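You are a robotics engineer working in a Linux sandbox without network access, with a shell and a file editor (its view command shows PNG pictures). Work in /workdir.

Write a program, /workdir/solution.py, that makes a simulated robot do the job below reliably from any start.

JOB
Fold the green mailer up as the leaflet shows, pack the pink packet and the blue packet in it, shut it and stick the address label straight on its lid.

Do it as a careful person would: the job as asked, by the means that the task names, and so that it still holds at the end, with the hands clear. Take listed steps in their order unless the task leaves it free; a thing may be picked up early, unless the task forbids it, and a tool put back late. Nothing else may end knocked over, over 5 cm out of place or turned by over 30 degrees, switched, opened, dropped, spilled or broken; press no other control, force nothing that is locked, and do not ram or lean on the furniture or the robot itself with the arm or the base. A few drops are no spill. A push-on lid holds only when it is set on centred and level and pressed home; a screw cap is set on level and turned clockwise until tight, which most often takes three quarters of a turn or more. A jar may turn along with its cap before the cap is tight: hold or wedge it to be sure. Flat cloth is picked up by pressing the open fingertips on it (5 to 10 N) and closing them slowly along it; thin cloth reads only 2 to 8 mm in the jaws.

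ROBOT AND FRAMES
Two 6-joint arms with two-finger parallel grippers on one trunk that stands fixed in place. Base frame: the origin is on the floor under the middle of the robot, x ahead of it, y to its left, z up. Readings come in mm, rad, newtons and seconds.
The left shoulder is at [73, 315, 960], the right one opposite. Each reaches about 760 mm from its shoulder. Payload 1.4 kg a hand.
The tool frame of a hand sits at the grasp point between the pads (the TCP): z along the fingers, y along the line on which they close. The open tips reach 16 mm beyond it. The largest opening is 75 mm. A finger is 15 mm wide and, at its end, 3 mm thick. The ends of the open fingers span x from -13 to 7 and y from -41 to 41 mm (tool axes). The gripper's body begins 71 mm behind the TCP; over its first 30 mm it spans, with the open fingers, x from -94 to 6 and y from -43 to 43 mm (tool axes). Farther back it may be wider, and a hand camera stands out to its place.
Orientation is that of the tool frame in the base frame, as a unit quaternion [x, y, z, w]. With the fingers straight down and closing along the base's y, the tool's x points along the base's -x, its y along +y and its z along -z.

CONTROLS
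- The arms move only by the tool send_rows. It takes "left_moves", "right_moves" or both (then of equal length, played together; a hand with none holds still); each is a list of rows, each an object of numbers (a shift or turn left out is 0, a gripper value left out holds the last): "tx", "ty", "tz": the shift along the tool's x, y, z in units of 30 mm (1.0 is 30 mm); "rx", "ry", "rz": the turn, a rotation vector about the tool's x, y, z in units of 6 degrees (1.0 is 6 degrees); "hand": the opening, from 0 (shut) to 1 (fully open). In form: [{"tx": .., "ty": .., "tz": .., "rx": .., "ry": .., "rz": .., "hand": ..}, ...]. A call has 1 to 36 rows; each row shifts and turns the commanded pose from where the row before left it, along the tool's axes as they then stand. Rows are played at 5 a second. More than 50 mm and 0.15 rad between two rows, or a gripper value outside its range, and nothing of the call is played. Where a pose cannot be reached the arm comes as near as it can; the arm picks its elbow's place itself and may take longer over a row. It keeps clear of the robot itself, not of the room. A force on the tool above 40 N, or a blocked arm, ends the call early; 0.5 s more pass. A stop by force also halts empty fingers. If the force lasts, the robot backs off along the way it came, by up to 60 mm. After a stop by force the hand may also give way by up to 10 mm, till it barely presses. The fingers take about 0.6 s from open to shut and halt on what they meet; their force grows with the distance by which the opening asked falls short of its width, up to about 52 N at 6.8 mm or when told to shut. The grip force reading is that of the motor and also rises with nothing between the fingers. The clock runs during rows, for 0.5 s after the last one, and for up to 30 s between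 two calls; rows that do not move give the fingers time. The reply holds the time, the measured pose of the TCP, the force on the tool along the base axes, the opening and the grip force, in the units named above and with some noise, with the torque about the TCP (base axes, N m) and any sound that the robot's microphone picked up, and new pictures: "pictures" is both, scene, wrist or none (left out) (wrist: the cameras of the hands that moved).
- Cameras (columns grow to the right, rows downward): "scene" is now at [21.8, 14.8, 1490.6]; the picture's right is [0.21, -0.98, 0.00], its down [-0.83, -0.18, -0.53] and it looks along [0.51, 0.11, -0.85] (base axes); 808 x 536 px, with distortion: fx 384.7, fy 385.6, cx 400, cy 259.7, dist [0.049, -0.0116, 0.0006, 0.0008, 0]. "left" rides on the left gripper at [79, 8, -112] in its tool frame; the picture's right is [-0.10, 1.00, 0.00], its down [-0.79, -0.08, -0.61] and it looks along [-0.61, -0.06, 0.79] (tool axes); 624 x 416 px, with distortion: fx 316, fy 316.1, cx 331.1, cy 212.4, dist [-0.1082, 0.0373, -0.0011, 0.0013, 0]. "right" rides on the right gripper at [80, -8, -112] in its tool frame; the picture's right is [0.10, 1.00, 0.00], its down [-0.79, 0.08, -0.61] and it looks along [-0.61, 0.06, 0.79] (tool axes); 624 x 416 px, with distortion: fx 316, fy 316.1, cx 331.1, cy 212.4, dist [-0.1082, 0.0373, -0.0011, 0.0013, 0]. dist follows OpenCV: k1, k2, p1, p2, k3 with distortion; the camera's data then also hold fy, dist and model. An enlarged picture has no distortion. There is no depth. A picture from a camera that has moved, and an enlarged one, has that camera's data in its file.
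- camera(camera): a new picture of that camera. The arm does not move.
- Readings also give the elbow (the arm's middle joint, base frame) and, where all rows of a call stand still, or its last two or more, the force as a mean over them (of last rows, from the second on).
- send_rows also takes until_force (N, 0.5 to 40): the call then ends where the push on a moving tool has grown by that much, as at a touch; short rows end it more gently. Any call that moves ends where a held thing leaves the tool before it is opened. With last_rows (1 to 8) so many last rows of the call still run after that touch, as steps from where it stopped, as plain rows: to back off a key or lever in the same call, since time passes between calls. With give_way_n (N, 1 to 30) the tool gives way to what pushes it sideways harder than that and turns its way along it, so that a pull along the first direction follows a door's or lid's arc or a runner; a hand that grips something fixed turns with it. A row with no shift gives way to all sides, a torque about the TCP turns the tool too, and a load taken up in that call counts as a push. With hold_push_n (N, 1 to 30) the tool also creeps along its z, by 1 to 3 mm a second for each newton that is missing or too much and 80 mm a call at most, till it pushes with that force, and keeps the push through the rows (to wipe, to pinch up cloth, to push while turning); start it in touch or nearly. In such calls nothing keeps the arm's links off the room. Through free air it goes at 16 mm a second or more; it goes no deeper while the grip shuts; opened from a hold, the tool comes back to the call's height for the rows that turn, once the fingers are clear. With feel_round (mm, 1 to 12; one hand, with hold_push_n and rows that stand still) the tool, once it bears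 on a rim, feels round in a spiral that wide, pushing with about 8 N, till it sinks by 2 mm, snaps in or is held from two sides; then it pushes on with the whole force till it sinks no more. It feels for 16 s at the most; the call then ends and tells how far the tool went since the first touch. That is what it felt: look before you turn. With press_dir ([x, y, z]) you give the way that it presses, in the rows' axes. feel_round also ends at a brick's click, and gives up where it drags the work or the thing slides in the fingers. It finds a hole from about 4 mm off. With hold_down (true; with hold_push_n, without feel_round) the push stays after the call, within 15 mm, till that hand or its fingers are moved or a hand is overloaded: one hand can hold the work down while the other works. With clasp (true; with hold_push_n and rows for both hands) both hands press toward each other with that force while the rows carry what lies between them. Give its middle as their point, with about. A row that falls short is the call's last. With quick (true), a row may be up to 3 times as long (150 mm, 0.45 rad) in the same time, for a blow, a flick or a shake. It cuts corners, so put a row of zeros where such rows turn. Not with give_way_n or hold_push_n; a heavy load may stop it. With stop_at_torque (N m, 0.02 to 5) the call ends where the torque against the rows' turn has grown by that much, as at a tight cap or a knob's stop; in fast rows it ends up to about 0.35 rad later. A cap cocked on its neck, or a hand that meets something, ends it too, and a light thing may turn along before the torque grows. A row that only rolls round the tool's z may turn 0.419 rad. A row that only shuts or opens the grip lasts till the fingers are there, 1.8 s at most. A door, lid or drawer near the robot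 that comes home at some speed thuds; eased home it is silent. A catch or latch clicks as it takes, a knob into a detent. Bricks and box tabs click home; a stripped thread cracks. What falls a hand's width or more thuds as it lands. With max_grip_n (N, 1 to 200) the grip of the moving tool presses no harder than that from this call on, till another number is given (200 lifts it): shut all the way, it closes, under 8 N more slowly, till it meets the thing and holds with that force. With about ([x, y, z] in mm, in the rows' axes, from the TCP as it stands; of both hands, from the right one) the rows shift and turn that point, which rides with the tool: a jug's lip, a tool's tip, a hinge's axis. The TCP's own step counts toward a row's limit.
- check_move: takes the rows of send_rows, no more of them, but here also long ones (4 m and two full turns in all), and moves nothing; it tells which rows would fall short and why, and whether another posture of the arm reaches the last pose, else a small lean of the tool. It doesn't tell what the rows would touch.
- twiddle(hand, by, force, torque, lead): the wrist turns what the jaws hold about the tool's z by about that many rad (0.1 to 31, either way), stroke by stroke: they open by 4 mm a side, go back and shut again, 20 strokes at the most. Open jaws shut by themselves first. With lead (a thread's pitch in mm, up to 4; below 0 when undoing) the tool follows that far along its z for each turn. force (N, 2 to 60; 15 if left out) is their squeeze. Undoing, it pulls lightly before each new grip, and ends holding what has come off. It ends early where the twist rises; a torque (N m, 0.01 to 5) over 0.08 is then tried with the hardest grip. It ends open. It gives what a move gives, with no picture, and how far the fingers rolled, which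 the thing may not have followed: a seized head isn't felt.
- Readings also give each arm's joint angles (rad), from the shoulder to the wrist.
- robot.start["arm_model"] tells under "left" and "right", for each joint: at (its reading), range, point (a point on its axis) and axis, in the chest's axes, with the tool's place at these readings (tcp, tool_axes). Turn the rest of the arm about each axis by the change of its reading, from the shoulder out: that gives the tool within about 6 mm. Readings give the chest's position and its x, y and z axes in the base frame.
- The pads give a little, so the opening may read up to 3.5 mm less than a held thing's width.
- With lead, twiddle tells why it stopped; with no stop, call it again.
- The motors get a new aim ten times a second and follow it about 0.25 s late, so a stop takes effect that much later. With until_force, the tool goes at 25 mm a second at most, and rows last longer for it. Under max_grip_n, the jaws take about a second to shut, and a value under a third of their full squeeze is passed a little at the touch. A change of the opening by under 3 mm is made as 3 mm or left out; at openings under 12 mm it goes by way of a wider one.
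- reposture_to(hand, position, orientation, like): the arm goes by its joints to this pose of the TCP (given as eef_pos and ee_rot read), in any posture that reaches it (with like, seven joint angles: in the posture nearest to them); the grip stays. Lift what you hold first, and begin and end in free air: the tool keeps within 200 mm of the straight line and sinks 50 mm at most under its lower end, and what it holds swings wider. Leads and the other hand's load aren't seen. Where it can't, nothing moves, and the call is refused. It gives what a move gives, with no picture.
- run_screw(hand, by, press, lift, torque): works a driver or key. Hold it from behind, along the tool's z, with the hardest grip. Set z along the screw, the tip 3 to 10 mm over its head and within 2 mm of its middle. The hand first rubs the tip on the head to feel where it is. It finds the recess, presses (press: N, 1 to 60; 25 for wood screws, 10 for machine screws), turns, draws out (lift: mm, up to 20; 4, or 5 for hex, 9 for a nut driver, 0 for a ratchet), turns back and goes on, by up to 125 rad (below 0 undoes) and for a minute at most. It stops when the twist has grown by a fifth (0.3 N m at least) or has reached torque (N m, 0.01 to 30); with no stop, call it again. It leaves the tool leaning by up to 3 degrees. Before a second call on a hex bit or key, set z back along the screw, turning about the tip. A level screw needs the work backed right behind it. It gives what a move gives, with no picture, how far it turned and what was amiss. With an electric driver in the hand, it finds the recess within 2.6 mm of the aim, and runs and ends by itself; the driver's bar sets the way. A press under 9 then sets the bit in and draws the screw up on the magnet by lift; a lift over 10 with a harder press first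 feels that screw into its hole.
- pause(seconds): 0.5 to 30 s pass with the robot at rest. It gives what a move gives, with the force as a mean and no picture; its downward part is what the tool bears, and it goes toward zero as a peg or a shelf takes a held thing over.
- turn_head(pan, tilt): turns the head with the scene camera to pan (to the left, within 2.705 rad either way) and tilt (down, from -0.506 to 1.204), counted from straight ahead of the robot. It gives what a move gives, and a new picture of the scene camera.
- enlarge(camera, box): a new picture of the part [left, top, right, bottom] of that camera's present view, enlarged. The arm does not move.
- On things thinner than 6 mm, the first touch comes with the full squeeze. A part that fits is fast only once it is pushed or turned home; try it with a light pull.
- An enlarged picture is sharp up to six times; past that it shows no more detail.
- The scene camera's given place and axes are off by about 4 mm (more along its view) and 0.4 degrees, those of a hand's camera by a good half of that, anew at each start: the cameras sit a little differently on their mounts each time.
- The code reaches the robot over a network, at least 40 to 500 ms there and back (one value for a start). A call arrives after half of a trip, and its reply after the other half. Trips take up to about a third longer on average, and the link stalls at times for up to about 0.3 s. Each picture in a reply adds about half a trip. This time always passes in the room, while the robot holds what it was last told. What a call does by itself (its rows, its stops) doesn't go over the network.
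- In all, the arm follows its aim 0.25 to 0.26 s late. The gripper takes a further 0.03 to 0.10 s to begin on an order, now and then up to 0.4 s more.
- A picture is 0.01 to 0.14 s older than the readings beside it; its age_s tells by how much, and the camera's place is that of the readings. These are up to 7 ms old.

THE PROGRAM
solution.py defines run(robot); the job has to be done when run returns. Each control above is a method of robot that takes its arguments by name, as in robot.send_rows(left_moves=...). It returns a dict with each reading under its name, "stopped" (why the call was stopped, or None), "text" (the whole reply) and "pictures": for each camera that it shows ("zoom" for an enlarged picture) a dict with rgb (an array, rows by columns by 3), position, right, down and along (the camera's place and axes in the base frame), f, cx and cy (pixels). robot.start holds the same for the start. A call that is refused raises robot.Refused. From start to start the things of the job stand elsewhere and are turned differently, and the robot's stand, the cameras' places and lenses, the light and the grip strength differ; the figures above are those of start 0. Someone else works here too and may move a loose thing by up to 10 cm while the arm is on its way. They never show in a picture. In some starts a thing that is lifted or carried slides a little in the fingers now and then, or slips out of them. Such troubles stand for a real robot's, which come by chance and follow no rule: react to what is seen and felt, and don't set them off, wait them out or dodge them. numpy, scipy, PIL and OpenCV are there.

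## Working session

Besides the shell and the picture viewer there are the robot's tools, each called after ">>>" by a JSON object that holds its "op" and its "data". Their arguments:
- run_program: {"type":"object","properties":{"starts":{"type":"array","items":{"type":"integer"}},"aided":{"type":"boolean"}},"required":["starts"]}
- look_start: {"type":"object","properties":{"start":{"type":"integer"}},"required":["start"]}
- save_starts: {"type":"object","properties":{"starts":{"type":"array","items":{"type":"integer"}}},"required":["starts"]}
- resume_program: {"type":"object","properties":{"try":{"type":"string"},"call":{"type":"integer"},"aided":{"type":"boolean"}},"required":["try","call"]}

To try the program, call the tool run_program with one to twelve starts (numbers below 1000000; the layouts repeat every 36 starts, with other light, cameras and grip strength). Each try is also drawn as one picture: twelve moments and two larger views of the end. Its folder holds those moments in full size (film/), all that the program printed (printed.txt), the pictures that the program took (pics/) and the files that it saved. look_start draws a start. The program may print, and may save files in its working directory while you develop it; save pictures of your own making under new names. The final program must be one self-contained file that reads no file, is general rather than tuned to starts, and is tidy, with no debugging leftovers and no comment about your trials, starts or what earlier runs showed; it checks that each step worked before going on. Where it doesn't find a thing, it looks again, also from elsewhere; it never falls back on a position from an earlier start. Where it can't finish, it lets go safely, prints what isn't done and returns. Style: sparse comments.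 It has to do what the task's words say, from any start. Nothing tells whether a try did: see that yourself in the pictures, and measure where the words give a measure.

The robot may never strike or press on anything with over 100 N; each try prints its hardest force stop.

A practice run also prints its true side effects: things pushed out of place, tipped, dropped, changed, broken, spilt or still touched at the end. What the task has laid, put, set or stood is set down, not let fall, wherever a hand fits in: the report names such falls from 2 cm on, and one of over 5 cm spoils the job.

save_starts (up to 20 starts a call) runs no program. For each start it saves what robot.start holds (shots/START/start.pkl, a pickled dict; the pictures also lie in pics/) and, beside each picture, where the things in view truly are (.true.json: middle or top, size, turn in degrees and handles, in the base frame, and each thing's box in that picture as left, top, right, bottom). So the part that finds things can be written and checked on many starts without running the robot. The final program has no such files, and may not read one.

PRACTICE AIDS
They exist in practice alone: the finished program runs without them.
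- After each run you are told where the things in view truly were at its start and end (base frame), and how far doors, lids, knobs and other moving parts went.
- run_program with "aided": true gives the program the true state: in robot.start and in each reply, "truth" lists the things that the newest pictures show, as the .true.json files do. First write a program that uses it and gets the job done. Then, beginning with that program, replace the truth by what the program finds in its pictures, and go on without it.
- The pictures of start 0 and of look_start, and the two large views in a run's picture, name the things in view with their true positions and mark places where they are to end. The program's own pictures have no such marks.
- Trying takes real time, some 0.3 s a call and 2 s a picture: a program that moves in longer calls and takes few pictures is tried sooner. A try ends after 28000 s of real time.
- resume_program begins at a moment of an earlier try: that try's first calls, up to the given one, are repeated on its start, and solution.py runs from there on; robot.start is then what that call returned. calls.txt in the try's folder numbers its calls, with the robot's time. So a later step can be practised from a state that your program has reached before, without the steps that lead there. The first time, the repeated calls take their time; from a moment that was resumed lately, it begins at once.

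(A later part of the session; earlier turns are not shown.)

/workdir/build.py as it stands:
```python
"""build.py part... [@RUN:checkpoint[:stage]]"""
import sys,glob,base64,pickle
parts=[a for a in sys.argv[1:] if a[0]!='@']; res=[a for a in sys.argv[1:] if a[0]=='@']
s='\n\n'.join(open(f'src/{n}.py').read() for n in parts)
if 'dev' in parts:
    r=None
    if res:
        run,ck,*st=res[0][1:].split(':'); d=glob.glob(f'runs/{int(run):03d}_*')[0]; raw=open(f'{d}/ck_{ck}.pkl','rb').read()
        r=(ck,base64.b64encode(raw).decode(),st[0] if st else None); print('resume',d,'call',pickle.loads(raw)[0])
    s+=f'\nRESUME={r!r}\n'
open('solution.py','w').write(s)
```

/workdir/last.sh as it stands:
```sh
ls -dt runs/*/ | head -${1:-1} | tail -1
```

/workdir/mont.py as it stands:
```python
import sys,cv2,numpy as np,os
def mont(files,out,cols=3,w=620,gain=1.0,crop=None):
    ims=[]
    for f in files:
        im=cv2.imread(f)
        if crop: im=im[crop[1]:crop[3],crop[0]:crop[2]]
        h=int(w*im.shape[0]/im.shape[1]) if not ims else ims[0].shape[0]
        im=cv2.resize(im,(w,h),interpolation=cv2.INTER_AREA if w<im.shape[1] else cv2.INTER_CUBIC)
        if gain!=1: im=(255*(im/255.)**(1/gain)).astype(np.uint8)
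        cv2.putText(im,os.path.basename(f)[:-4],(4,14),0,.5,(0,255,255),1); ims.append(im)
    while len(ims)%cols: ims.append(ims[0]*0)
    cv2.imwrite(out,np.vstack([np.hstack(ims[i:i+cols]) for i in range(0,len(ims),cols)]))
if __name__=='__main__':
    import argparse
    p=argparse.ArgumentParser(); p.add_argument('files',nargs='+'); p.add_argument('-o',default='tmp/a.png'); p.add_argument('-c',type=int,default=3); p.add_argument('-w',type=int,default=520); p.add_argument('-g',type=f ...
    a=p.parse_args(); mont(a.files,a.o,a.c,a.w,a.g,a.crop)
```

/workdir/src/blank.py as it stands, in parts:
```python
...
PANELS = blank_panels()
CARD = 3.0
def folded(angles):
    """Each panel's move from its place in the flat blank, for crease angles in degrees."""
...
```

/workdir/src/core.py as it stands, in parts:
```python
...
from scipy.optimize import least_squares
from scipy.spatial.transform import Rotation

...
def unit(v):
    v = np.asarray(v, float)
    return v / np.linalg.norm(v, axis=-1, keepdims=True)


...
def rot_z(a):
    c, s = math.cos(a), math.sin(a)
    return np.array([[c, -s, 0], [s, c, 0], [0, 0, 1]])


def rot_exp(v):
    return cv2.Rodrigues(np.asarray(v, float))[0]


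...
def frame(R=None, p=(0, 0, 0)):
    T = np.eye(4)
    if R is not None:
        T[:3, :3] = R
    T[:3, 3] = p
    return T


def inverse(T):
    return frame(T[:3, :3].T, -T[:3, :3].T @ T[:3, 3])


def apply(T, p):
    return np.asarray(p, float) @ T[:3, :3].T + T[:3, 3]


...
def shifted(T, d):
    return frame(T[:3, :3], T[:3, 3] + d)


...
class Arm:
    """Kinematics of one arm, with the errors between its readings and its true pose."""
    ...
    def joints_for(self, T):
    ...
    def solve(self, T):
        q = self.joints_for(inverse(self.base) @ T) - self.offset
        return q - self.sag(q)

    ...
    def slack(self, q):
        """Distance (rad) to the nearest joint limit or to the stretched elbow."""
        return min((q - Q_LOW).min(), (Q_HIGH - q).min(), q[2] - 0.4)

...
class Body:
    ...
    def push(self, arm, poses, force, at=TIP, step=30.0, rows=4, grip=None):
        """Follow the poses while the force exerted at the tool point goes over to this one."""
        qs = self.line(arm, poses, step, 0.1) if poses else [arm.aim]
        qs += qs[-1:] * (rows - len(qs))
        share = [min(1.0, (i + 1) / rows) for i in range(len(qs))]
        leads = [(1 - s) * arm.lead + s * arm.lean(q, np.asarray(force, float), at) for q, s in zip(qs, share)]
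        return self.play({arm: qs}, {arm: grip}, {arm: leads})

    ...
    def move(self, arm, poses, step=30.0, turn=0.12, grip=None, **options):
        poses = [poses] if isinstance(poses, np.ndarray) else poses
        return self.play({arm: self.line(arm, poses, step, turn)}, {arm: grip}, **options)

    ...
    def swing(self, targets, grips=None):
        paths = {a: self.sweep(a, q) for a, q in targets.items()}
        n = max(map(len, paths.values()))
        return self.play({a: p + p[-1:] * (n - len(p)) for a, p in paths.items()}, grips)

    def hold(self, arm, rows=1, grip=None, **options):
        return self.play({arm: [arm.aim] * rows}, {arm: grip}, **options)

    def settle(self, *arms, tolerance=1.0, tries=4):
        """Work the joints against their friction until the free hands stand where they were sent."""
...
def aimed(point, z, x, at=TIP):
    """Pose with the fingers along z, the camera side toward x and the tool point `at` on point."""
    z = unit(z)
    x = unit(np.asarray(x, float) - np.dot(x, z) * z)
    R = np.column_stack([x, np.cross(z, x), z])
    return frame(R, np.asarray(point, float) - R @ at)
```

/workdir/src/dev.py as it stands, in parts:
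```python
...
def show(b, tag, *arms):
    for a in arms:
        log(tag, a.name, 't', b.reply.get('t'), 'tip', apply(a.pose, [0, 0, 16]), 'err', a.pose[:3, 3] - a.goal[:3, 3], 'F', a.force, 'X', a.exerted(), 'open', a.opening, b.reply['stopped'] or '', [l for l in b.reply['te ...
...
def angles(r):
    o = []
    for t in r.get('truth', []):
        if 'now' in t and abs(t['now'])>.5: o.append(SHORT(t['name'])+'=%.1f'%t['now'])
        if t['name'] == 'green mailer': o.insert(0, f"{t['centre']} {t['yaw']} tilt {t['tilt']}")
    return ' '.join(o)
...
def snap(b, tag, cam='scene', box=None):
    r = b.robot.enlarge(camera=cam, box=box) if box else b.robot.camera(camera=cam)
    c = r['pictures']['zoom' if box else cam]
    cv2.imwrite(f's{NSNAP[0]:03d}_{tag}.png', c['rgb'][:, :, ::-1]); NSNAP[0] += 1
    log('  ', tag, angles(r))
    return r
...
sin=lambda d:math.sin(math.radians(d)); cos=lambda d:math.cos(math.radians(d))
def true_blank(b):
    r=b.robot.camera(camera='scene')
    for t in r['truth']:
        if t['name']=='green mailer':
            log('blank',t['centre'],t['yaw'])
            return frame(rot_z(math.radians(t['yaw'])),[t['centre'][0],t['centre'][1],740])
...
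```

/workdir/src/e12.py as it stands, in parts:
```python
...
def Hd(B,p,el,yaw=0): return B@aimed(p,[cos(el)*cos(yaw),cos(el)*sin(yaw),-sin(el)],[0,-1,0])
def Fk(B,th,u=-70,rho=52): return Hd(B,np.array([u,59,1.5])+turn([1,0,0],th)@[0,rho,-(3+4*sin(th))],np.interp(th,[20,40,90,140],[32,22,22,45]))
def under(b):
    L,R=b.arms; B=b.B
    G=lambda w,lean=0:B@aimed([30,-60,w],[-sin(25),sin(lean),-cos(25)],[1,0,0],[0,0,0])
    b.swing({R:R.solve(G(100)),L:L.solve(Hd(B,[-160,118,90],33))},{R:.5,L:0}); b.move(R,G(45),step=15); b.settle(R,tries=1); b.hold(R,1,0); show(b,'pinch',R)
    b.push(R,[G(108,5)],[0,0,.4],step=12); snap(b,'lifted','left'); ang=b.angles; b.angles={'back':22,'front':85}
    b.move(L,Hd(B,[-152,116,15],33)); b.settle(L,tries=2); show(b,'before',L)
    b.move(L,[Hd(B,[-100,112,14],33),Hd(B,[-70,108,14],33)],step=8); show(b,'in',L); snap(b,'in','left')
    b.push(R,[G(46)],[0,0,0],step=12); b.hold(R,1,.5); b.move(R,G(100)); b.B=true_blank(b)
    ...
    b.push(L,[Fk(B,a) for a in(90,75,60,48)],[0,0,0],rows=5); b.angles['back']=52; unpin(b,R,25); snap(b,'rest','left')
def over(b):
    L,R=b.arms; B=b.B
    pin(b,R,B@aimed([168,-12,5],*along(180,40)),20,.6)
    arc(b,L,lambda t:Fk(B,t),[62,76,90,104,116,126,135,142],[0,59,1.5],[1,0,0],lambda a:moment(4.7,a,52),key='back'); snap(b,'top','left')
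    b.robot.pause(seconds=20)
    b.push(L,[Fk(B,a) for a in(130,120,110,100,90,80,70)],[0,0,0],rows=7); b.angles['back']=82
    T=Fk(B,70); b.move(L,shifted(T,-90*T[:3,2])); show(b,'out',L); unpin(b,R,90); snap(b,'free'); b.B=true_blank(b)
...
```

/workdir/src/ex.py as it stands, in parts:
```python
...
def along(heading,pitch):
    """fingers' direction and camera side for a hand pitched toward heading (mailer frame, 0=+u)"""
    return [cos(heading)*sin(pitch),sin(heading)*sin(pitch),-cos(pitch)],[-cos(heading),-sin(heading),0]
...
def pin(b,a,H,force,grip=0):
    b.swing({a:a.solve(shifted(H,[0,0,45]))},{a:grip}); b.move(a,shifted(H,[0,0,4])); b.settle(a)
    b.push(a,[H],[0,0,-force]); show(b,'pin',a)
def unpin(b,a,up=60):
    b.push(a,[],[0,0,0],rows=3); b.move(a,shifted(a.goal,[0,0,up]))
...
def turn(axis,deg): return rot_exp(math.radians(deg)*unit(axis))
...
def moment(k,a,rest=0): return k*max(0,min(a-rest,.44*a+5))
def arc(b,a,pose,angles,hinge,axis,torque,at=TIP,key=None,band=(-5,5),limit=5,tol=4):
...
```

>>> {"op": "resume_program", "data": {"try": "runs/040_start25", "call": 77, "aided": true}}

```text
start 25: the program ran to its end; ended at 215 s after 57 calls; force stops 0; side effects: none; picture: runs/041_start25/film.png
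truly, at the start (base frame, mm): green mailer middle [390.0, -9.0, 742.0], turned -90.0 degrees; pink packet middle [367.0, 291.0, 749.0], turned -114.0 degrees; green mailer inside top [394.0, -9.0, 743.0], turned -90.0 degrees; blue packet middle [596.0, 221.0, 749.0], turned 99.0 degrees; address label middle [543.0, -362.0, 815.0], turned -86.0 degrees; green mailer right front ear middle [301.0, -120.0, 742.0], turned to -0.0 degrees (shut 90.0, open 0.0); green mailer right outer wall middle [390.0, -129.0, 742.0], turned to 0.0 degrees (shut 90.0, open 0.0); green mailer right wall top middle [390.0, -163.0, 742.0], turned to -0.0 degrees (shut 90.0, open 0.0); green mailer right inner wall middle [390.0, -198.0, 742.0], turned to -0.0 degrees (shut 90.0, open 0.0); green mailer front wall middle [300.0, -9.0, 742.0], turned to -0.0 degrees (shut 90.0, open 0.0); green mailer left front ear middle [301.0, 102.0, 742.0], turned to 0.0 degrees (shut 90.0, open 0.0); green mailer right back ear middle [479.0, -120.0, 742.0], turned to -0.0 degrees (shut 90.0, open 0.0); green mailer left wall top middle [390.0, 146.0, 742.0], turned to -0.0 degrees (shut 90.0, open 0.0); green mailer left outer wall middle [390.0, 111.0, 742.0], turned to 0.0 degrees (shut 90.0, open 0.0); green mailer left inner wall middle [390.0, 181.0, 742.0], turned to -0.0 degrees (shut 90.0, open 0.0); green mailer back wall middle [481.0, -8.0, 742.0], turned to -0.1 degrees (shut 90.0, open 0.0)
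truly, at the end (base frame, mm): green mailer middle [409.0, -32.0, 742.0], turned -79.0 degrees; pink packet middle [367.0, 291.0, 749.0], turned -114.0 degrees; green mailer inside top [413.0, -31.0, 743.0], turned -79.0 degrees; blue packet middle [596.0, 221.0, 749.0], turned 99.0 degrees; address label middle [543.0, -362.0, 815.0], turned -86.0 degrees; green mailer left back ear middle [476.0, 94.0, 742.0], turned to 0.8 degrees (shut 90.0, open 0.0); green mailer right inner wall middle [445.0, -218.0, 742.0], turned to 0.2 degrees (shut 90.0, open 0.0); green mailer right wall top middle [438.0, -184.0, 742.0], turned to -0.2 degrees (shut 90.0, open 0.0); green mailer right front ear middle [368.0, -153.0, 771.0], turned to -0.9 degrees (shut 90.0, open 0.0); green mailer left wall top middle [380.0, 120.0, 742.0], turned to 0.4 degrees (shut 90.0, open 0.0); green mailer left inner wall middle [374.0, 154.0, 742.0], turned to 0.3 degrees (shut 90.0, open 0.0); green mailer right outer wall middle [432.0, -150.0, 742.0], turned to 0.0 degrees (shut 90.0, open 0.0); green mailer left outer wall middle [387.0, 86.0, 742.0], turned to 0.0 degrees (shut 90.0, open 0.0); green mailer left lid wing middle [567.0, 100.0, 742.0], turned to 0.1 degrees (shut 90.0, open 0.0); green mailer right back ear middle [518.0, -124.0, 742.0], turned to 0.8 degrees (shut 90.0, open 0.0); green mailer left front ear middle [326.0, 65.0, 771.0], turned to -1.0 degrees (shut 90.0, open 0.0)
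truly, parts that move: green mailer right front ear turns from 90 (shut) to 0 (open) degrees: -0 at the start, -6.7 to -0 on the way, -0.9 at the end; green mailer right outer wall turns from 90 (shut) to 0 (open) degrees: 0 at the start, 0 to 0.3 on the way, 0 at the end; green mailer right wall top turns from 90 (shut) to 0 (open) degrees: -0 at the start, -0.2 to 0.3 on the way, -0.2 at the end; green mailer right inner wall turns from 90 (shut) to 0 (open) degrees: -0 at the start, -0 to 0.2 on the way, 0.2 at the end; green mailer front wall turns from 90 (shut) to 0 (open) degrees: -0 at the start, -0 to 138 on the way, 82.1 at the end; green mailer left front ear turns from 90 (shut) to 0 (open) degrees: 0 at the start, -6.7 to 0 on the way, -1 at the end; green mailer right back ear turns from 90 (shut) to 0 (open) degrees: -0 at the start, -0 to 0.8 on the way, 0.8 at the end; green mailer left wall top turns from 90 (shut) to 0 (open) degrees: -0 at the start, -0 to 0.6 on the way, 0.4 at the end
```

```bash
cd /workdir; d=$(sh last.sh); cut -c1-170 $d/log.txt
```

```text
pinch right t 139.6 tip [361.3 -37.1 771.6] err [-1.4  0.9  1.1] F [-0.7 -0.1  0.9] X [ 0.   0.2 -0.9] open 2.2  
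   lifted [418.0, -5.0, 790.0] -77.0 tilt 10 fwal=75.0 rfear=-1.0 lfear=-1.0
before left t 144.6 tip [498.7 171.8 754.6] err [2.5 0.6 0.4] F [-1.5 -0.6  0.1] X [ 0.3 -0.2 -0.3] open 0.0  
in left t 147.4 tip [510.4 102.9 747.6] err [ 3.4 13.  -5.3] F [-1.9  3.4  0.2] X [ 0.5 -4.5 -1.1] open 0.0  
   in [413.0, -26.0, 787.0] -80.0 tilt 10 fwal=78.2 lbear=3.1 rfear=-1.0 lfear=-1.0
blank [409.0, -32.0, 742.0] -79.0
== ck back call 91 t 151.6 real 154
pin right t 159.9 tip [393.5 -85.9 743.2] err [-5.1 -0.6 -1.3] F [ 0.2  1.8 21.2] X [  0.6   0.3 -20.9] open 0.0  
  arc25 lag -9.0 rho 53.3 ax 1.8 F 1.9 extra -1.6
  arc38 lag -4.5 rho 53.8 ax 4.6 F 2.4 extra -2.3
  arc50 lag 1.7 rho 47.6 ax 2.8 F 2.8 extra -2.0
  arc62 lag -5.1 rho 44.2 ax 2.9 F 3.1 extra -2.9
  arc76 lag -4.7 rho 43.0 ax 2.3 F 3.6 extra -3.7
  arc90 lag -4.5 rho 43.1 ax 1.5 F 4.0 extra -4.5
  arc104 lag -3.9 rho 44.5 ax 0.6 F 4.4 extra -5.0
   up [409.0, -32.0, 741.0] -79.0 tilt 0 rfear=-0.9 lbear=0.8 fwal=82.2 lfear=-1.0 rbear=0.8
   rest [409.0, -32.0, 741.0] -79.0 tilt 0 lbear=0.8 rfear=-0.9 fwal=82.1 rbear=0.8
== ck over call 111 t 171.2 real 179
pin right t 179.1 tip [ 429.8 -198.1  743. ] err [ 0.9 -0.5 -1.4] F [ 1.9  0.4 21.5] X [ -0.1  -0.  -19.7] open 44.5  
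  arc62 lag 0.8 rho 47.0 ax -0.8 F 0.9 extra 0.1
  arc76 lag -10.8 rho 41.3 ax 0.1 F 2.2 extra -1.7
  arc90 lag -13.5 rho 42.8 ax -0.0 F 3.4 extra -3.9
  arc104 lag -10.7 rho 43.6 ax -0.9 F 4.5 extra -5.0
  arc116 lag -6.7 rho 44.6 ax -2.4 F 5.0 extra -5.0
  arc126 lag -9.7 rho 45.4 ax -4.1 F 5.4 extra -5.0
  arc135 lag -15.2 rho 48.2 ax -7.7 F 5.8 extra -5.0
  arc142 lag -17.3 rho 51.7 ax -10.4 F 6.1 extra -5.0
   top [409.0, -32.0, 742.0] -79.0 tilt 0 lfear=-1.0 rfear=-0.9 lbear=0.8 fwal=82.1 rbear=0.8
out left t 211.8 tip [460.6 132.6 817.3] err [-1.9 -0.7 -3.8] F [ 0.  -0.7 -2. ] X [-0.7  1.1  0.9] open 0.0  
   free [409.0, -32.0, 742.0] -79.0 tilt 0 lbear=0.8 rfear=-0.9 rbear=0.8 lfear=-1.0
blank [409.0, -32.0, 742.0] -79.0
== ck end call 134 t 214.2 real 233
```

```bash
cd /workdir && d=$(sh last.sh); python3 mont.py $d/s000* $d/s001* -c 2 -w 560
```

```text
(no output)
```

View /workdir/tmp/a.png

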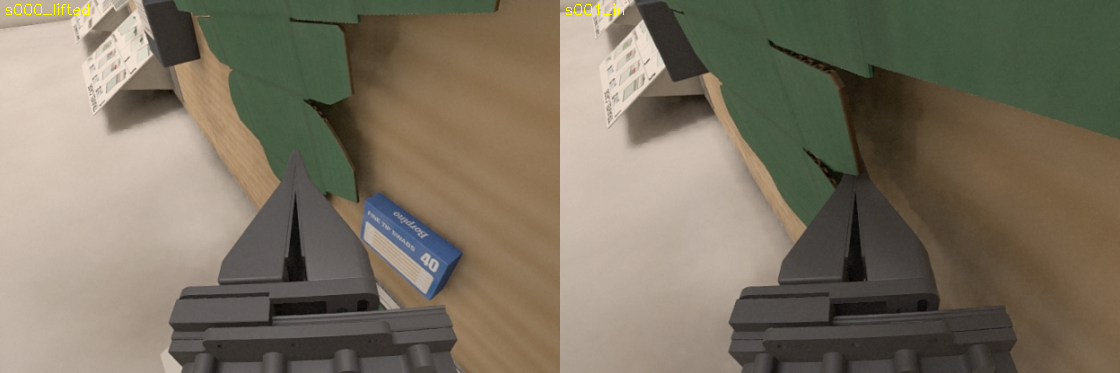

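```bash
cd /workdir && python3 - <<'E'
s=open('src/e12.py').read()
i=s.index('def under'); j=s.index('def over')
s=s[:i]+'''FO=60; FP=np.array([3,FO/2,14.5])
def fork(B,p,el,roll):
    z=np.array([cos(el),0,-sin(el)]); R0=aimed([0,0,0],z,[0,-1,0])[:3,:3]; assert R0[2,1]<0
    Rm=turn(z,roll)@R0; return B@frame(Rm,np.array(p)-Rm@FP)
def Fo(B,th): return fork(B,np.array([-72,59,1.5])+turn([1,0,0],th)@[0,52,-2.5],np.interp(th,[30,60,105],[26,20,20]),np.interp(th,[30,60,105],[20,35,60]))
def under(b):
    L,R=b.arms; B=b.B
    G=lambda w,lean=0:B@aimed([30,-60+lean*.8,w],[-sin(25),-sin(lean),-cos(25)],[1,0,0],[0,0,0])
    b.swing({R:R.solve(G(100)),L:L.solve(fork(B,[-165,108,60],26,10))},{R:.5,L:FO/75}); b.move(R,G(45),step=15); b.settle(R,tries=1); b.hold(R,1,0); show(b,'pinch',R)
    b.move(L,fork(B,[-165,128,26],26,10))
    b.push(R,[G(150,10)],[0,0,.4],step=15); snap(b,'lifted','left'); b.angles={'back':32,'front':85}
    b.move(L,[fork(B,[-140,112,26],26,10),Fo(B,31)],step=12); show(b,'in',L); snap(b,'in','left')
    b.push(R,[G(46)],[0,0,0],step=15); b.hold(R,1,.5); b.move(R,G(100)); b.B=true_blank(b)
def back(b):
    L,R=b.arms; B=b.B
    H=B@aimed([52,-20,5],*along(180,42)); b.move(R,shifted(H,[0,0,95]),grip=0)
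    pin(b,R,H,20,0); b.B=B=true_blank(b)
    arc(b,L,lambda t:Fo(B,t),[38,50,62,76,90,104],[0,59,1.5],[1,0,0],lambda a:moment(4.7,a)+27*cos(a),FP,key='back'); snap(b,'up','left')
    b.push(L,[Fo(B,a) for a in(90,75,60,45,35)],[0,0,0],rows=5); b.angles['back']=52; unpin(b,R,25); snap(b,'rest','left')
    T=Fo(B,35); b.move(L,shifted(T,-85*T[:3,2])); b.move(L,Fk(B,30,-160),grip=0); b.move(L,Fk(B,30,-66)); show(b,'again',L)
'''+s[j:].replace("[62,76,90,104,116","[48,62,76,90,104,116")
open('src/e12.py','w').write(s)
E
python3 build.py core blank dev cal25 ex e12 @40:raise_base:under && python3 dry.py 2>&1 | sed 's/\[r.finger[^]]*\]//g' | head -13
```

```text
resume runs/040_start25 call 77
pinch: slackR=0.66(3) slackL=0.47(5) table=57(l.finger+1) plate=128(r.finger+1) hands=49(finger-1/finger-1)  
in: slackL=0.47(5) table=22(l.finger+1) plate=150(r.body) slackR=0.46(4) hands=104(finger-1/body) [l.finger+1~back:-4] [l.finger+1~lid:1] [l.finger+1~(back ear, -1):-8] [l.finger+1~(wing, -1):-13] [l.body~(wing, -1):4]
== back: slackR=0.56(4) table=22(l.finger+1) plate=143(r.finger+1) hands=71(finger-1/body) [l.finger+1~back:-4] [l.finger+1~lid:1] [l.finger+1~(back ear, -1):-8] [l.finger+1~(wing, -1):-13] [l.body~(wing, -1):4]
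pin: slackR=0.69(6) table=22(l.finger+1) plate=187(r.body) hands=72(finger-1/body) [l.finger+1~back:-4] [l.finger+1~lid:1] [l.finger+1~(back ear, -1):-8] [l.finger+1~(wing, -1):-13] [l.body~(wing, -1):4] [r.body~(front ear, 1):-0]
arc38: slackL=0.50(5) table=23(r.camera) plate=203(r.body) hands=83(finger-1/body) [l.finger+1~back:-4] [l.finger+1~lid:1] [l.finger+1~(back ear, -1):-9] [l.finger+1~(wing, -1):-9] [l.body~(wing, -1):1] [r.body~(front ear, 1):-0]
arc50: slackL=0.47(5) table=23(r.camera) plate=203(r.body) hands=78(finger-1/body) [l.finger+1~back:-4] [l.finger+1~lid:2] [l.finger+1~(back ear, -1):-11] [l.finger+1~(wing, -1):-2] [l.body~(wing, -1):-3] [r.body~(front ear, 1):-0]
arc62: slackL=0.44(5) table=23(r.camera) plate=203(r.body) hands=72(finger-1/body) [l.finger+1~back:-3] [l.finger+1~lid:4] [l.finger+1~(back ear, -1):-10] [l.finger+1~(wing, -1):2] [l.body~(wing, -1):-5] [r.body~(front ear, 1):-0]
arc76: slackL=0.44(5) table=23(r.camera) plate=203(r.body) hands=72(finger-1/body) [l.finger+1~back:-3] [l.finger+1~(back ear, -1):-8] [l.body~(wing, -1):-8] [r.body~(front ear, 1):-0]
arc90: slackL=0.45(5) table=20(l.camera) plate=203(r.body) hands=73(finger-1/body) [l.finger+1~back:-3] [l.finger+1~(back ear, -1):-6] [l.finger-1~(wing, -1):-5] [l.body~(wing, -1):-9] [r.body~(front ear, 1):-0]
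arc104: slackL=0.47(5) table=12(l.camera) plate=190(l.finger-1) hands=76(finger-1/finger+1) [l.finger+1~back:-2] [l.finger+1~(back ear, -1):-4] [l.finger-1~lid:-0] [l.finger-1~(wing, -1):-14] [l.body~(wing, -1):-7] [r.body~lid:-3] [r.body~(front ear, 1):-0] [r.body~(wing, 1):0]
again: slackL=0.47(5) table=15(l.camera) plate=187(l.camera) hands=73(finger-1/body) slackR=0.70(6) [l.finger+1~(back ear, -1):-9] [l.finger-1~back:-2] [l.finger-1~(back ear, -1):-8] [l.finger-1~(wing, -1):-9] [l.body~(wing, -1):-9]
== over:  [l.finger+1~(back ear, -1):-9] [l.finger-1~back:-2] [l.finger-1~(back ear, -1):-8] [l.finger-1~(wing, -1):-9] [l.body~(wing, -1):-9]
pin: slackR=0.31(6) table=22(l.body) plate=203(r.finger+1) hands=108(finger+1/finger-1) [l.finger+1~(back ear, -1):-9] [l.finger-1~back:-2] [l.finger-1~(back ear, -1):-8] [l.finger-1~(wing, -1):-9] [l.body~(wing, -1):-9]  
```

```bash
cd /workdir && cat > src/shape.py <<'E'
def block(x, y, z):
    return np.array([[a, b, c] for a in x for b in y for c in z], float)


def rod(p, q, radius):
    p, q = np.asarray(p, float), np.asarray(q, float)
    a = unit(np.cross(q - p, [0.3, 0.5, 0.8]))
    b = unit(np.cross(q - p, a))
    return np.array([end + radius * (math.cos(t) * a + math.sin(t) * b) for end in (p, q) for t in np.arange(12) * math.pi / 6])


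class Solid:
    """A convex shape, known by its corners, its faces and points along its edges."""

    def __init__(self, corners, pitch=18.0):
        hull = ConvexHull(corners)
        self.corners = corners
        self.faces = np.unique(hull.equations.round(4), axis=0)
        edges = {tuple(sorted((s[i], s[i - 1]))) for s in hull.simplices for i in range(3)}
        points = np.concatenate([strung(corners[i], corners[j], pitch) for i, j in edges])
        self.points = np.r_[corners, points[np.unique((points / pitch).round(), axis=0, return_index=True)[1]]]

    def distance(self, points):
        return (points @ self.faces[:, :3].T + self.faces[:, 3]).max(1).min()


def strung(p, q, pitch):
    return np.linspace(p, q, int(np.linalg.norm(np.subtract(q, p)) / pitch) + 2)


FINGER = np.r_[block((-5, 6.5), (0, 2.5), [14.5]), block((-89, 24), (0, 30), [-50]), block((-89, 10), (0, 30), [-70])]
HAND = {
    "plus": Solid(FINGER),
    "minus": Solid(FINGER * [1, -1, 1]),
    "palm": Solid(block((-94, 8), (-43, 43), (-101, -71))),
    "motor": Solid(rod([-44, 0, -100], [-44, 0, -200], 35)),
    "camera": Solid(block((62, 102), (-26, 26), (-135, -100))),
    "bracket": Solid(block((-10, 70), (-8, 8), (-140, -125))),
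}


def hand_parts(T, opening):
    """Where each part of a hand is."""
    return {name: shifted(T, T[:3, 1] * opening / 2 * {"plus": 1, "minus": -1}.get(name, 0)) for name in HAND}


def panel_points(outline, pitch=6.0):
    outline = np.array(outline, np.float32)
    (u0, v0), (u1, v1) = outline.min(0), outline.max(0)
    inner = [(u, v) for u in np.arange(u0, u1, 2 * pitch) for v in np.arange(v0, v1, 2 * pitch)
             if cv2.pointPolygonTest(outline, (float(u), float(v)), False) > 0]
    points = np.concatenate([strung(p, q, pitch) for p, q in zip(outline, np.roll(outline, 1, 0))] + [np.reshape(inner, (-1, 2))])
    return np.c_[points, np.full(len(points), CARD / 2)]


PANEL_POINTS = {name: panel_points(panel[3]) for name, panel in PANELS.items()}


def card_points(B, angles, without=()):
    return np.concatenate([apply(B @ T, PANEL_POINTS[name]) for name, T in folded(angles).items() if name not in without])
E
sed -i 's/^from scipy.spatial.transform import Rotation/from scipy.spatial import ConvexHull\nfrom scipy.spatial.transform import Rotation/' src/core.py
cat > tmp/opt1.py <<'E'
for n in('core','blank','shape'): exec(open(f'src/{n}.py').read())
sin=lambda d:math.sin(math.radians(d)); cos=lambda d:math.cos(math.radians(d))
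def turn(axis,deg): return rot_exp(math.radians(deg)*unit(axis))
from scipy.optimize import differential_evolution as de
np.set_printoptions(precision=1,suppress=True)
a=Arm('left'); B=frame(rot_z(math.radians(-78)),[410,-10,740])
for th in(30,45,60,75,90,105,120,132,142):
    C=card_points(B,{'back':th,'front':85}); F=folded({'back':th}); Cw=np.concatenate([apply(B@F[n],PANEL_POINTS[n]) for n in(('wing',-1),('back ear',-1))])
    nrm=B[:3,:3]@[0,-sin(th),cos(th)]
    def m(x):
        el,roll,yaw,rho,o=x; z=np.array([cos(el)*cos(yaw),cos(el)*sin(yaw),-sin(el)]); R=turn(z,roll)@aimed([0,0,0],z,[0,-1,0])[:3,:3]
        p=np.array([-75,59,1.5])+turn([1,0,0],th)@[0,rho,-3]; T=B@frame(R,p-R@[1,o/2,14.5]); P=hand_parts(T,o)
        d={n:HAND[n].distance(apply(inverse(P[n]),C))-1.5 for n in HAND if n!='plus'}
        k=next((k for k in range(0,60,2) if HAND['plus'].distance(apply(inverse(P['plus']),Cw+k*nrm))>0),60)
        d['lift']=(34 if th<100 else 20)-k; d['table']=min(apply(P[n],HAND[n].corners)[4*(n in('plus','minus')):,2].min() for n in HAND)-740-14; d['slack']=a.slack(a.joints_for(T))*60
        return d
    r=de(lambda x:-min(m(x).values()),[(10,55),(-10,140),(-30,40),(42,62),(30,75)],maxiter=25,popsize=10,seed=1,polish=False)
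    print(th,r.x,{k:int(v) for k,v in m(r.x).items() if v<20})
E
python3 tmp/opt1.py
```

```text
30 [50.4 21.  26.9 47.2 73.6] {}
45 [20.4 34.   6.1 61.9 65.4] {'palm': 15, 'camera': 17, 'lift': 16, 'table': 16}
60 [ 53.9  73.4 -13.   47.1  74.6] {'palm': 12, 'lift': 12}
75 [42.9 78.7  9.8 53.7 74. ] {'palm': 12, 'lift': 12}
90 [ 28.6  -9.9 -23.9  44.5  73.3] {'minus': 8, 'camera': 17, 'table': 8}
105 [ 31.5  -9.7 -23.1  59.7  69.5] {'minus': 18}
120 [ 23.8  -1.4 -25.6  61.3  72.7] {}
132 [ 43.4  -7.5 -20.7  57.4  64.3] {}
142 [54.5 -5.8 -2.3 45.5 64.2] {}
```

```bash
cd /workdir && python3 - <<'E'
s=open('src/e12.py').read()
s=s.replace("FO=60","FO=74").replace("[-72,59,1.5]","[-75,59,1.5]").replace("[38,50,62,76,90,104],[0,59","[38,50,62,76,88,98],[0,59")
s=s.replace("b.move(L,Fk(B,30,-160),grip=0); b.move(L,Fk(B,30,-66)); show(b,'again',L)","b.move(L,Hd(B,[-160,125,30],22),grip=0)")
s=s.replace("    arc(b,L,lambda t:Fk(B,t),[48,","    b.move(L,[Hd(B,[-90,122,30],22),Hd(B,[-70,112,32],22)],step=15); show(b,'again',L); snap(b,'again','left')\n    arc(b,L,lambda t:Fk(B,t),[48,")
open('src/e12.py','w').write(s)
E
python3 build.py core blank dev cal25 ex e12 @40:raise_base:under && python3 dry.py 2>&1 | sed 's/\[r.finger[^]]*\]//g' | grep -E "again|arc98|Err|Fail"
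```

```text
resume runs/040_start25 call 77
arc98: slackL=0.47(5) table=19(l.camera) plate=186(l.finger-1) hands=75(finger-1/body) [l.finger+1~back:-2] [l.finger+1~(back ear, -1):-5] [l.finger-1~(wing, -1):0] [l.body~(wing, -1):-5] [r.body~(front ear, 1):-0]
again: slackL=0.40(5) table=21(l.body) plate=221(l.camera) [l.finger+1~(back ear, -1):-3] [l.finger-1~back:1] [l.finger-1~(back ear, -1):-2] [l.finger-1~(wing, -1):-6] [l.body~(wing, -1):-1]  
```

>>> {"op": "resume_program", "data": {"try": "runs/040_start25", "call": 77, "aided": true}}

```text
start 25: the program ran to its end; ended at 223 s after 68 calls; force stops 0; side effects: none; picture: runs/042_start25/film.png
truly, at the start (base frame, mm): green mailer middle [390.0, -9.0, 742.0], turned -90.0 degrees; pink packet middle [367.0, 291.0, 749.0], turned -114.0 degrees; green mailer inside top [394.0, -9.0, 743.0], turned -90.0 degrees; blue packet middle [596.0, 221.0, 749.0], turned 99.0 degrees; address label middle [543.0, -362.0, 815.0], turned -86.0 degrees; green mailer right front ear middle [301.0, -120.0, 742.0], turned to -0.0 degrees (shut 90.0, open 0.0); green mailer right outer wall middle [390.0, -129.0, 742.0], turned to 0.0 degrees (shut 90.0, open 0.0); green mailer right wall top middle [390.0, -163.0, 742.0], turned to -0.0 degrees (shut 90.0, open 0.0); green mailer right inner wall middle [390.0, -198.0, 742.0], turned to -0.0 degrees (shut 90.0, open 0.0); green mailer front wall middle [300.0, -9.0, 742.0], turned to -0.0 degrees (shut 90.0, open 0.0); green mailer left front ear middle [301.0, 102.0, 742.0], turned to 0.0 degrees (shut 90.0, open 0.0); green mailer right back ear middle [479.0, -120.0, 742.0], turned to -0.0 degrees (shut 90.0, open 0.0); green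 mailer left wall top middle [390.0, 146.0, 742.0], turned to -0.0 degrees (shut 90.0, open 0.0); green mailer left outer wall middle [390.0, 111.0, 742.0], turned to 0.0 degrees (shut 90.0, open 0.0); green mailer left inner wall middle [390.0, 181.0, 742.0], turned to -0.0 degrees (shut 90.0, open 0.0); green mailer back wall middle [481.0, -8.0, 742.0], turned to -0.1 degrees (shut 90.0, open 0.0)
truly, at the end (base frame, mm): green mailer middle [403.0, -16.0, 758.0], turned -76.0 degrees; pink packet middle [367.0, 291.0, 749.0], turned -114.0 degrees; green mailer inside top [407.0, -15.0, 759.0], turned -76.0 degrees; blue packet middle [596.0, 221.0, 749.0], turned 99.0 degrees; address label middle [543.0, -363.0, 815.0], turned -85.0 degrees; green mailer right inner wall middle [448.0, -199.0, 758.0], turned to 0.1 degrees (shut 90.0, open 0.0); green mailer right wall top middle [440.0, -166.0, 758.0], turned to -0.1 degrees (shut 90.0, open 0.0); green mailer right front ear middle [378.0, -137.0, 805.0], turned to -1.2 degrees (shut 90.0, open 0.0); green mailer left back ear middle [461.0, 110.0, 755.0], turned to 27.9 degrees (shut 90.0, open 0.0); green mailer right outer wall middle [432.0, -132.0, 758.0], turned to 0.0 degrees (shut 90.0, open 0.0); green mailer left wall top middle [366.0, 135.0, 759.0], turned to -0.2 degrees (shut 90.0, open 0.0); green mailer left inner wall middle [358.0, 168.0, 759.0], turned to -0.2 degrees (shut 90.0, open 0.0); green mailer left outer wall middle [375.0, 101.0, 759.0], turned to 0.5 degrees (shut 90.0, open 0.0); green mailer left lid wing middle [552.0, 124.0, 742.0], turned to -0.5 degrees (shut 90.0, open 0.0); green mailer right back ear middle [514.0, -103.0, 743.0], turned to 1.2 degrees (shut 90.0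, open 0.0); green mailer left front ear middle [325.0, 79.0, 805.0], turned to -0.9 degrees (shut 90.0, open 0.0)
truly, parts that move: green mailer right front ear turns from 90 (shut) to 0 (open) degrees: -0 at the start, -1.2 to -0 on the way, -1.2 at the end; green mailer right outer wall turns from 90 (shut) to 0 (open) degrees: 0 at the start, -0.1 to 2.3 on the way, 0 at the end; green mailer right wall top turns from 90 (shut) to 0 (open) degrees: -0 at the start, -0.1 to 5.4 on the way, -0.1 at the end; green mailer right inner wall turns from 90 (shut) to 0 (open) degrees: -0 at the start, -0 to 5.3 on the way, 0.1 at the end; green mailer front wall turns from 90 (shut) to 0 (open) degrees: -0 at the start, -0 to 100.6 on the way, 81.7 at the end; green mailer left front ear turns from 90 (shut) to 0 (open) degrees: 0 at the start, -1 to 0 on the way, -0.9 at the end; green mailer right back ear turns from 90 (shut) to 0 (open) degrees: -0 at the start, -0 to 1.3 on the way, 1.2 at the end; green mailer left wall top turns from 90 (shut) to 0 (open) degrees: -0 at the start, -1 to 0.4 on the way, -0.2 at the end
```

```bash
cd /workdir; d=$(sh last.sh); cut -c1-170 $d/log.txt
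```

```text
pinch right t 137.8 tip [361.8 -38.5 769.9] err [-0.9 -0.3 -0.6] F [-1.8 -0.8  0.6] X [-0.2  0.   0.2] open 2.2  
   lifted [414.0, -1.0, 828.0] -76.0 tilt 18 fwal=82.1 rfear=-0.9 lfear=-1.0 bwal=0.7
in left t 143.7 tip [495.8  82.3 792.9] err [ 0.4  6.2 -4.5] F [ 2.7  1.5 -1.6] X [ 0.6 -2.4 -0.3] open 73.9  
   in [413.0, -11.0, 827.0] -78.0 tilt 19 fwal=82.7 llwin=1.1 rfear=-0.9 bwal=1.3 lowal=-3.9 lid=1.3 lwtop=-1.0 lfear=-1.0 liwal=-0.6
blank [413.0, -11.0, 762.0] -77.0
== ck back call 90 t 148.1 real 32
pin right t 156.4 tip [403.  -64.7 743.1] err [-1.7 -0.2 -1.5] F [-0.1  2.4 21.7] X [  0.2   0.7 -22.9] open 0.0  
blank [415.0, -10.0, 745.0] -77.0
  arc38 lag 17.7 rho 49.8 ax -15.3 F 2.4 extra 3.5
  arc38 lag 6.4 rho 49.7 ax -13.6 F 2.4 extra 4.7
  arc38 lag 4.1 rho 49.2 ax -13.8 F 2.4 extra 5.0
  arc50 lag 7.7 rho 48.4 ax -15.6 F 2.8 extra 5.0
  arc50 lag 7.6 rho 48.3 ax -15.8 F 2.8 extra 5.0
  arc50 lag 7.6 rho 48.3 ax -15.8 F 2.8 extra 5.0
  arc62 lag 9.1 rho 42.2 ax -19.7 F 3.2 extra 5.0
  arc62 lag 8.7 rho 41.9 ax -19.8 F 3.2 extra 5.0
  arc62 lag 8.6 rho 41.5 ax -19.9 F 3.2 extra 5.0
  arc76 lag -4.3 rho 32.0 ax -23.8 F 3.6 extra 4.4
  arc88 lag -6.3 rho 29.5 ax -25.1 F 4.0 extra 3.5
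  arc98 lag -4.6 rho 31.1 ax -26.4 F 4.3 extra 2.9
   up [402.0, -15.0, 741.0] -72.0 tilt 0 lbear=25.8 rfear=-0.8 fwal=81.9 llwin=-5.0 rwtop=1.0 rbear=1.2 bwal=55.7
   rest [411.0, -17.0, 743.0] -78.0 tilt 1 lbear=19.4 rfear=-0.8 fwal=81.9 llwin=-0.7 bwal=24.1 rwtop=1.0 lid=-0.9 rbear=1.2
== ck over call 118 t 176.1 real 77
pin right t 183.6 tip [ 435.9 -187.   737.7] err [ -4.5 -10.3  -5.4] F [-3.7  9.6 28. ] X [ 0.7 -0.5 -8.3] open 44.8  
again left t 185.6 tip [519.4 102.  765.9] err [ 9.1 19.4 -5.3] F [ 2.4  5.8 -0.7] X [ 1.1 -7.5 -1.3] open 0.0  
   again [415.0, -11.0, 744.0] -81.0 tilt 1 lbear=14.0 llwin=-0.6 rowal=1.4 rfear=-1.2 bwal=20.3 rbear=1.2 lid=-0.8
  arc48 lag 13.2 rho 71.8 ax -15.3 F 0.0 extra 2.4
  arc48 lag 1.5 rho 67.3 ax -9.6 F 0.0 extra 2.7
  arc62 lag -0.7 rho 64.0 ax -9.6 F 0.9 extra 2.6
  arc76 lag -13.7 rho 52.9 ax -5.6 F 2.2 extra 0.2
  arc90 lag -16.2 rho 49.2 ax -6.9 F 3.4 extra -2.5
  arc104 lag -11.9 rho 45.3 ax -7.6 F 4.5 extra -4.3
  arc116 lag -2.1 rho 42.7 ax -9.1 F 5.0 extra -4.6
  arc126 lag 1.4 rho 40.3 ax -11.0 F 5.4 extra -4.4
  arc135 lag -7.2 rho 39.7 ax -14.4 F 5.8 extra -5.0
  arc142 lag -6.2 rho 38.1 ax -15.0 F 6.1 extra -5.0
   top [387.0, -22.0, 762.0] -72.0 tilt 9 riwal=2.9 rwtop=3.4 lbear=51.4 rowal=2.2 rfear=-1.2 bwal=19.6 rbear=1.2
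out left t 220.5 tip [461.2 156.6 818.5] err [-1.5 -0.5 -2.6] F [-0.5 -0.1 -1.4] X [0.4 0.5 1.2] open 0.0  
   free [403.0, -16.0, 758.0] -76.0 tilt 16 rfear=-1.2 lbear=27.9 rbear=1.2 lfear=-0.9
blank [403.0, -16.0, 758.0] -76.0
== ck end call 145 t 223.0 real 164
```

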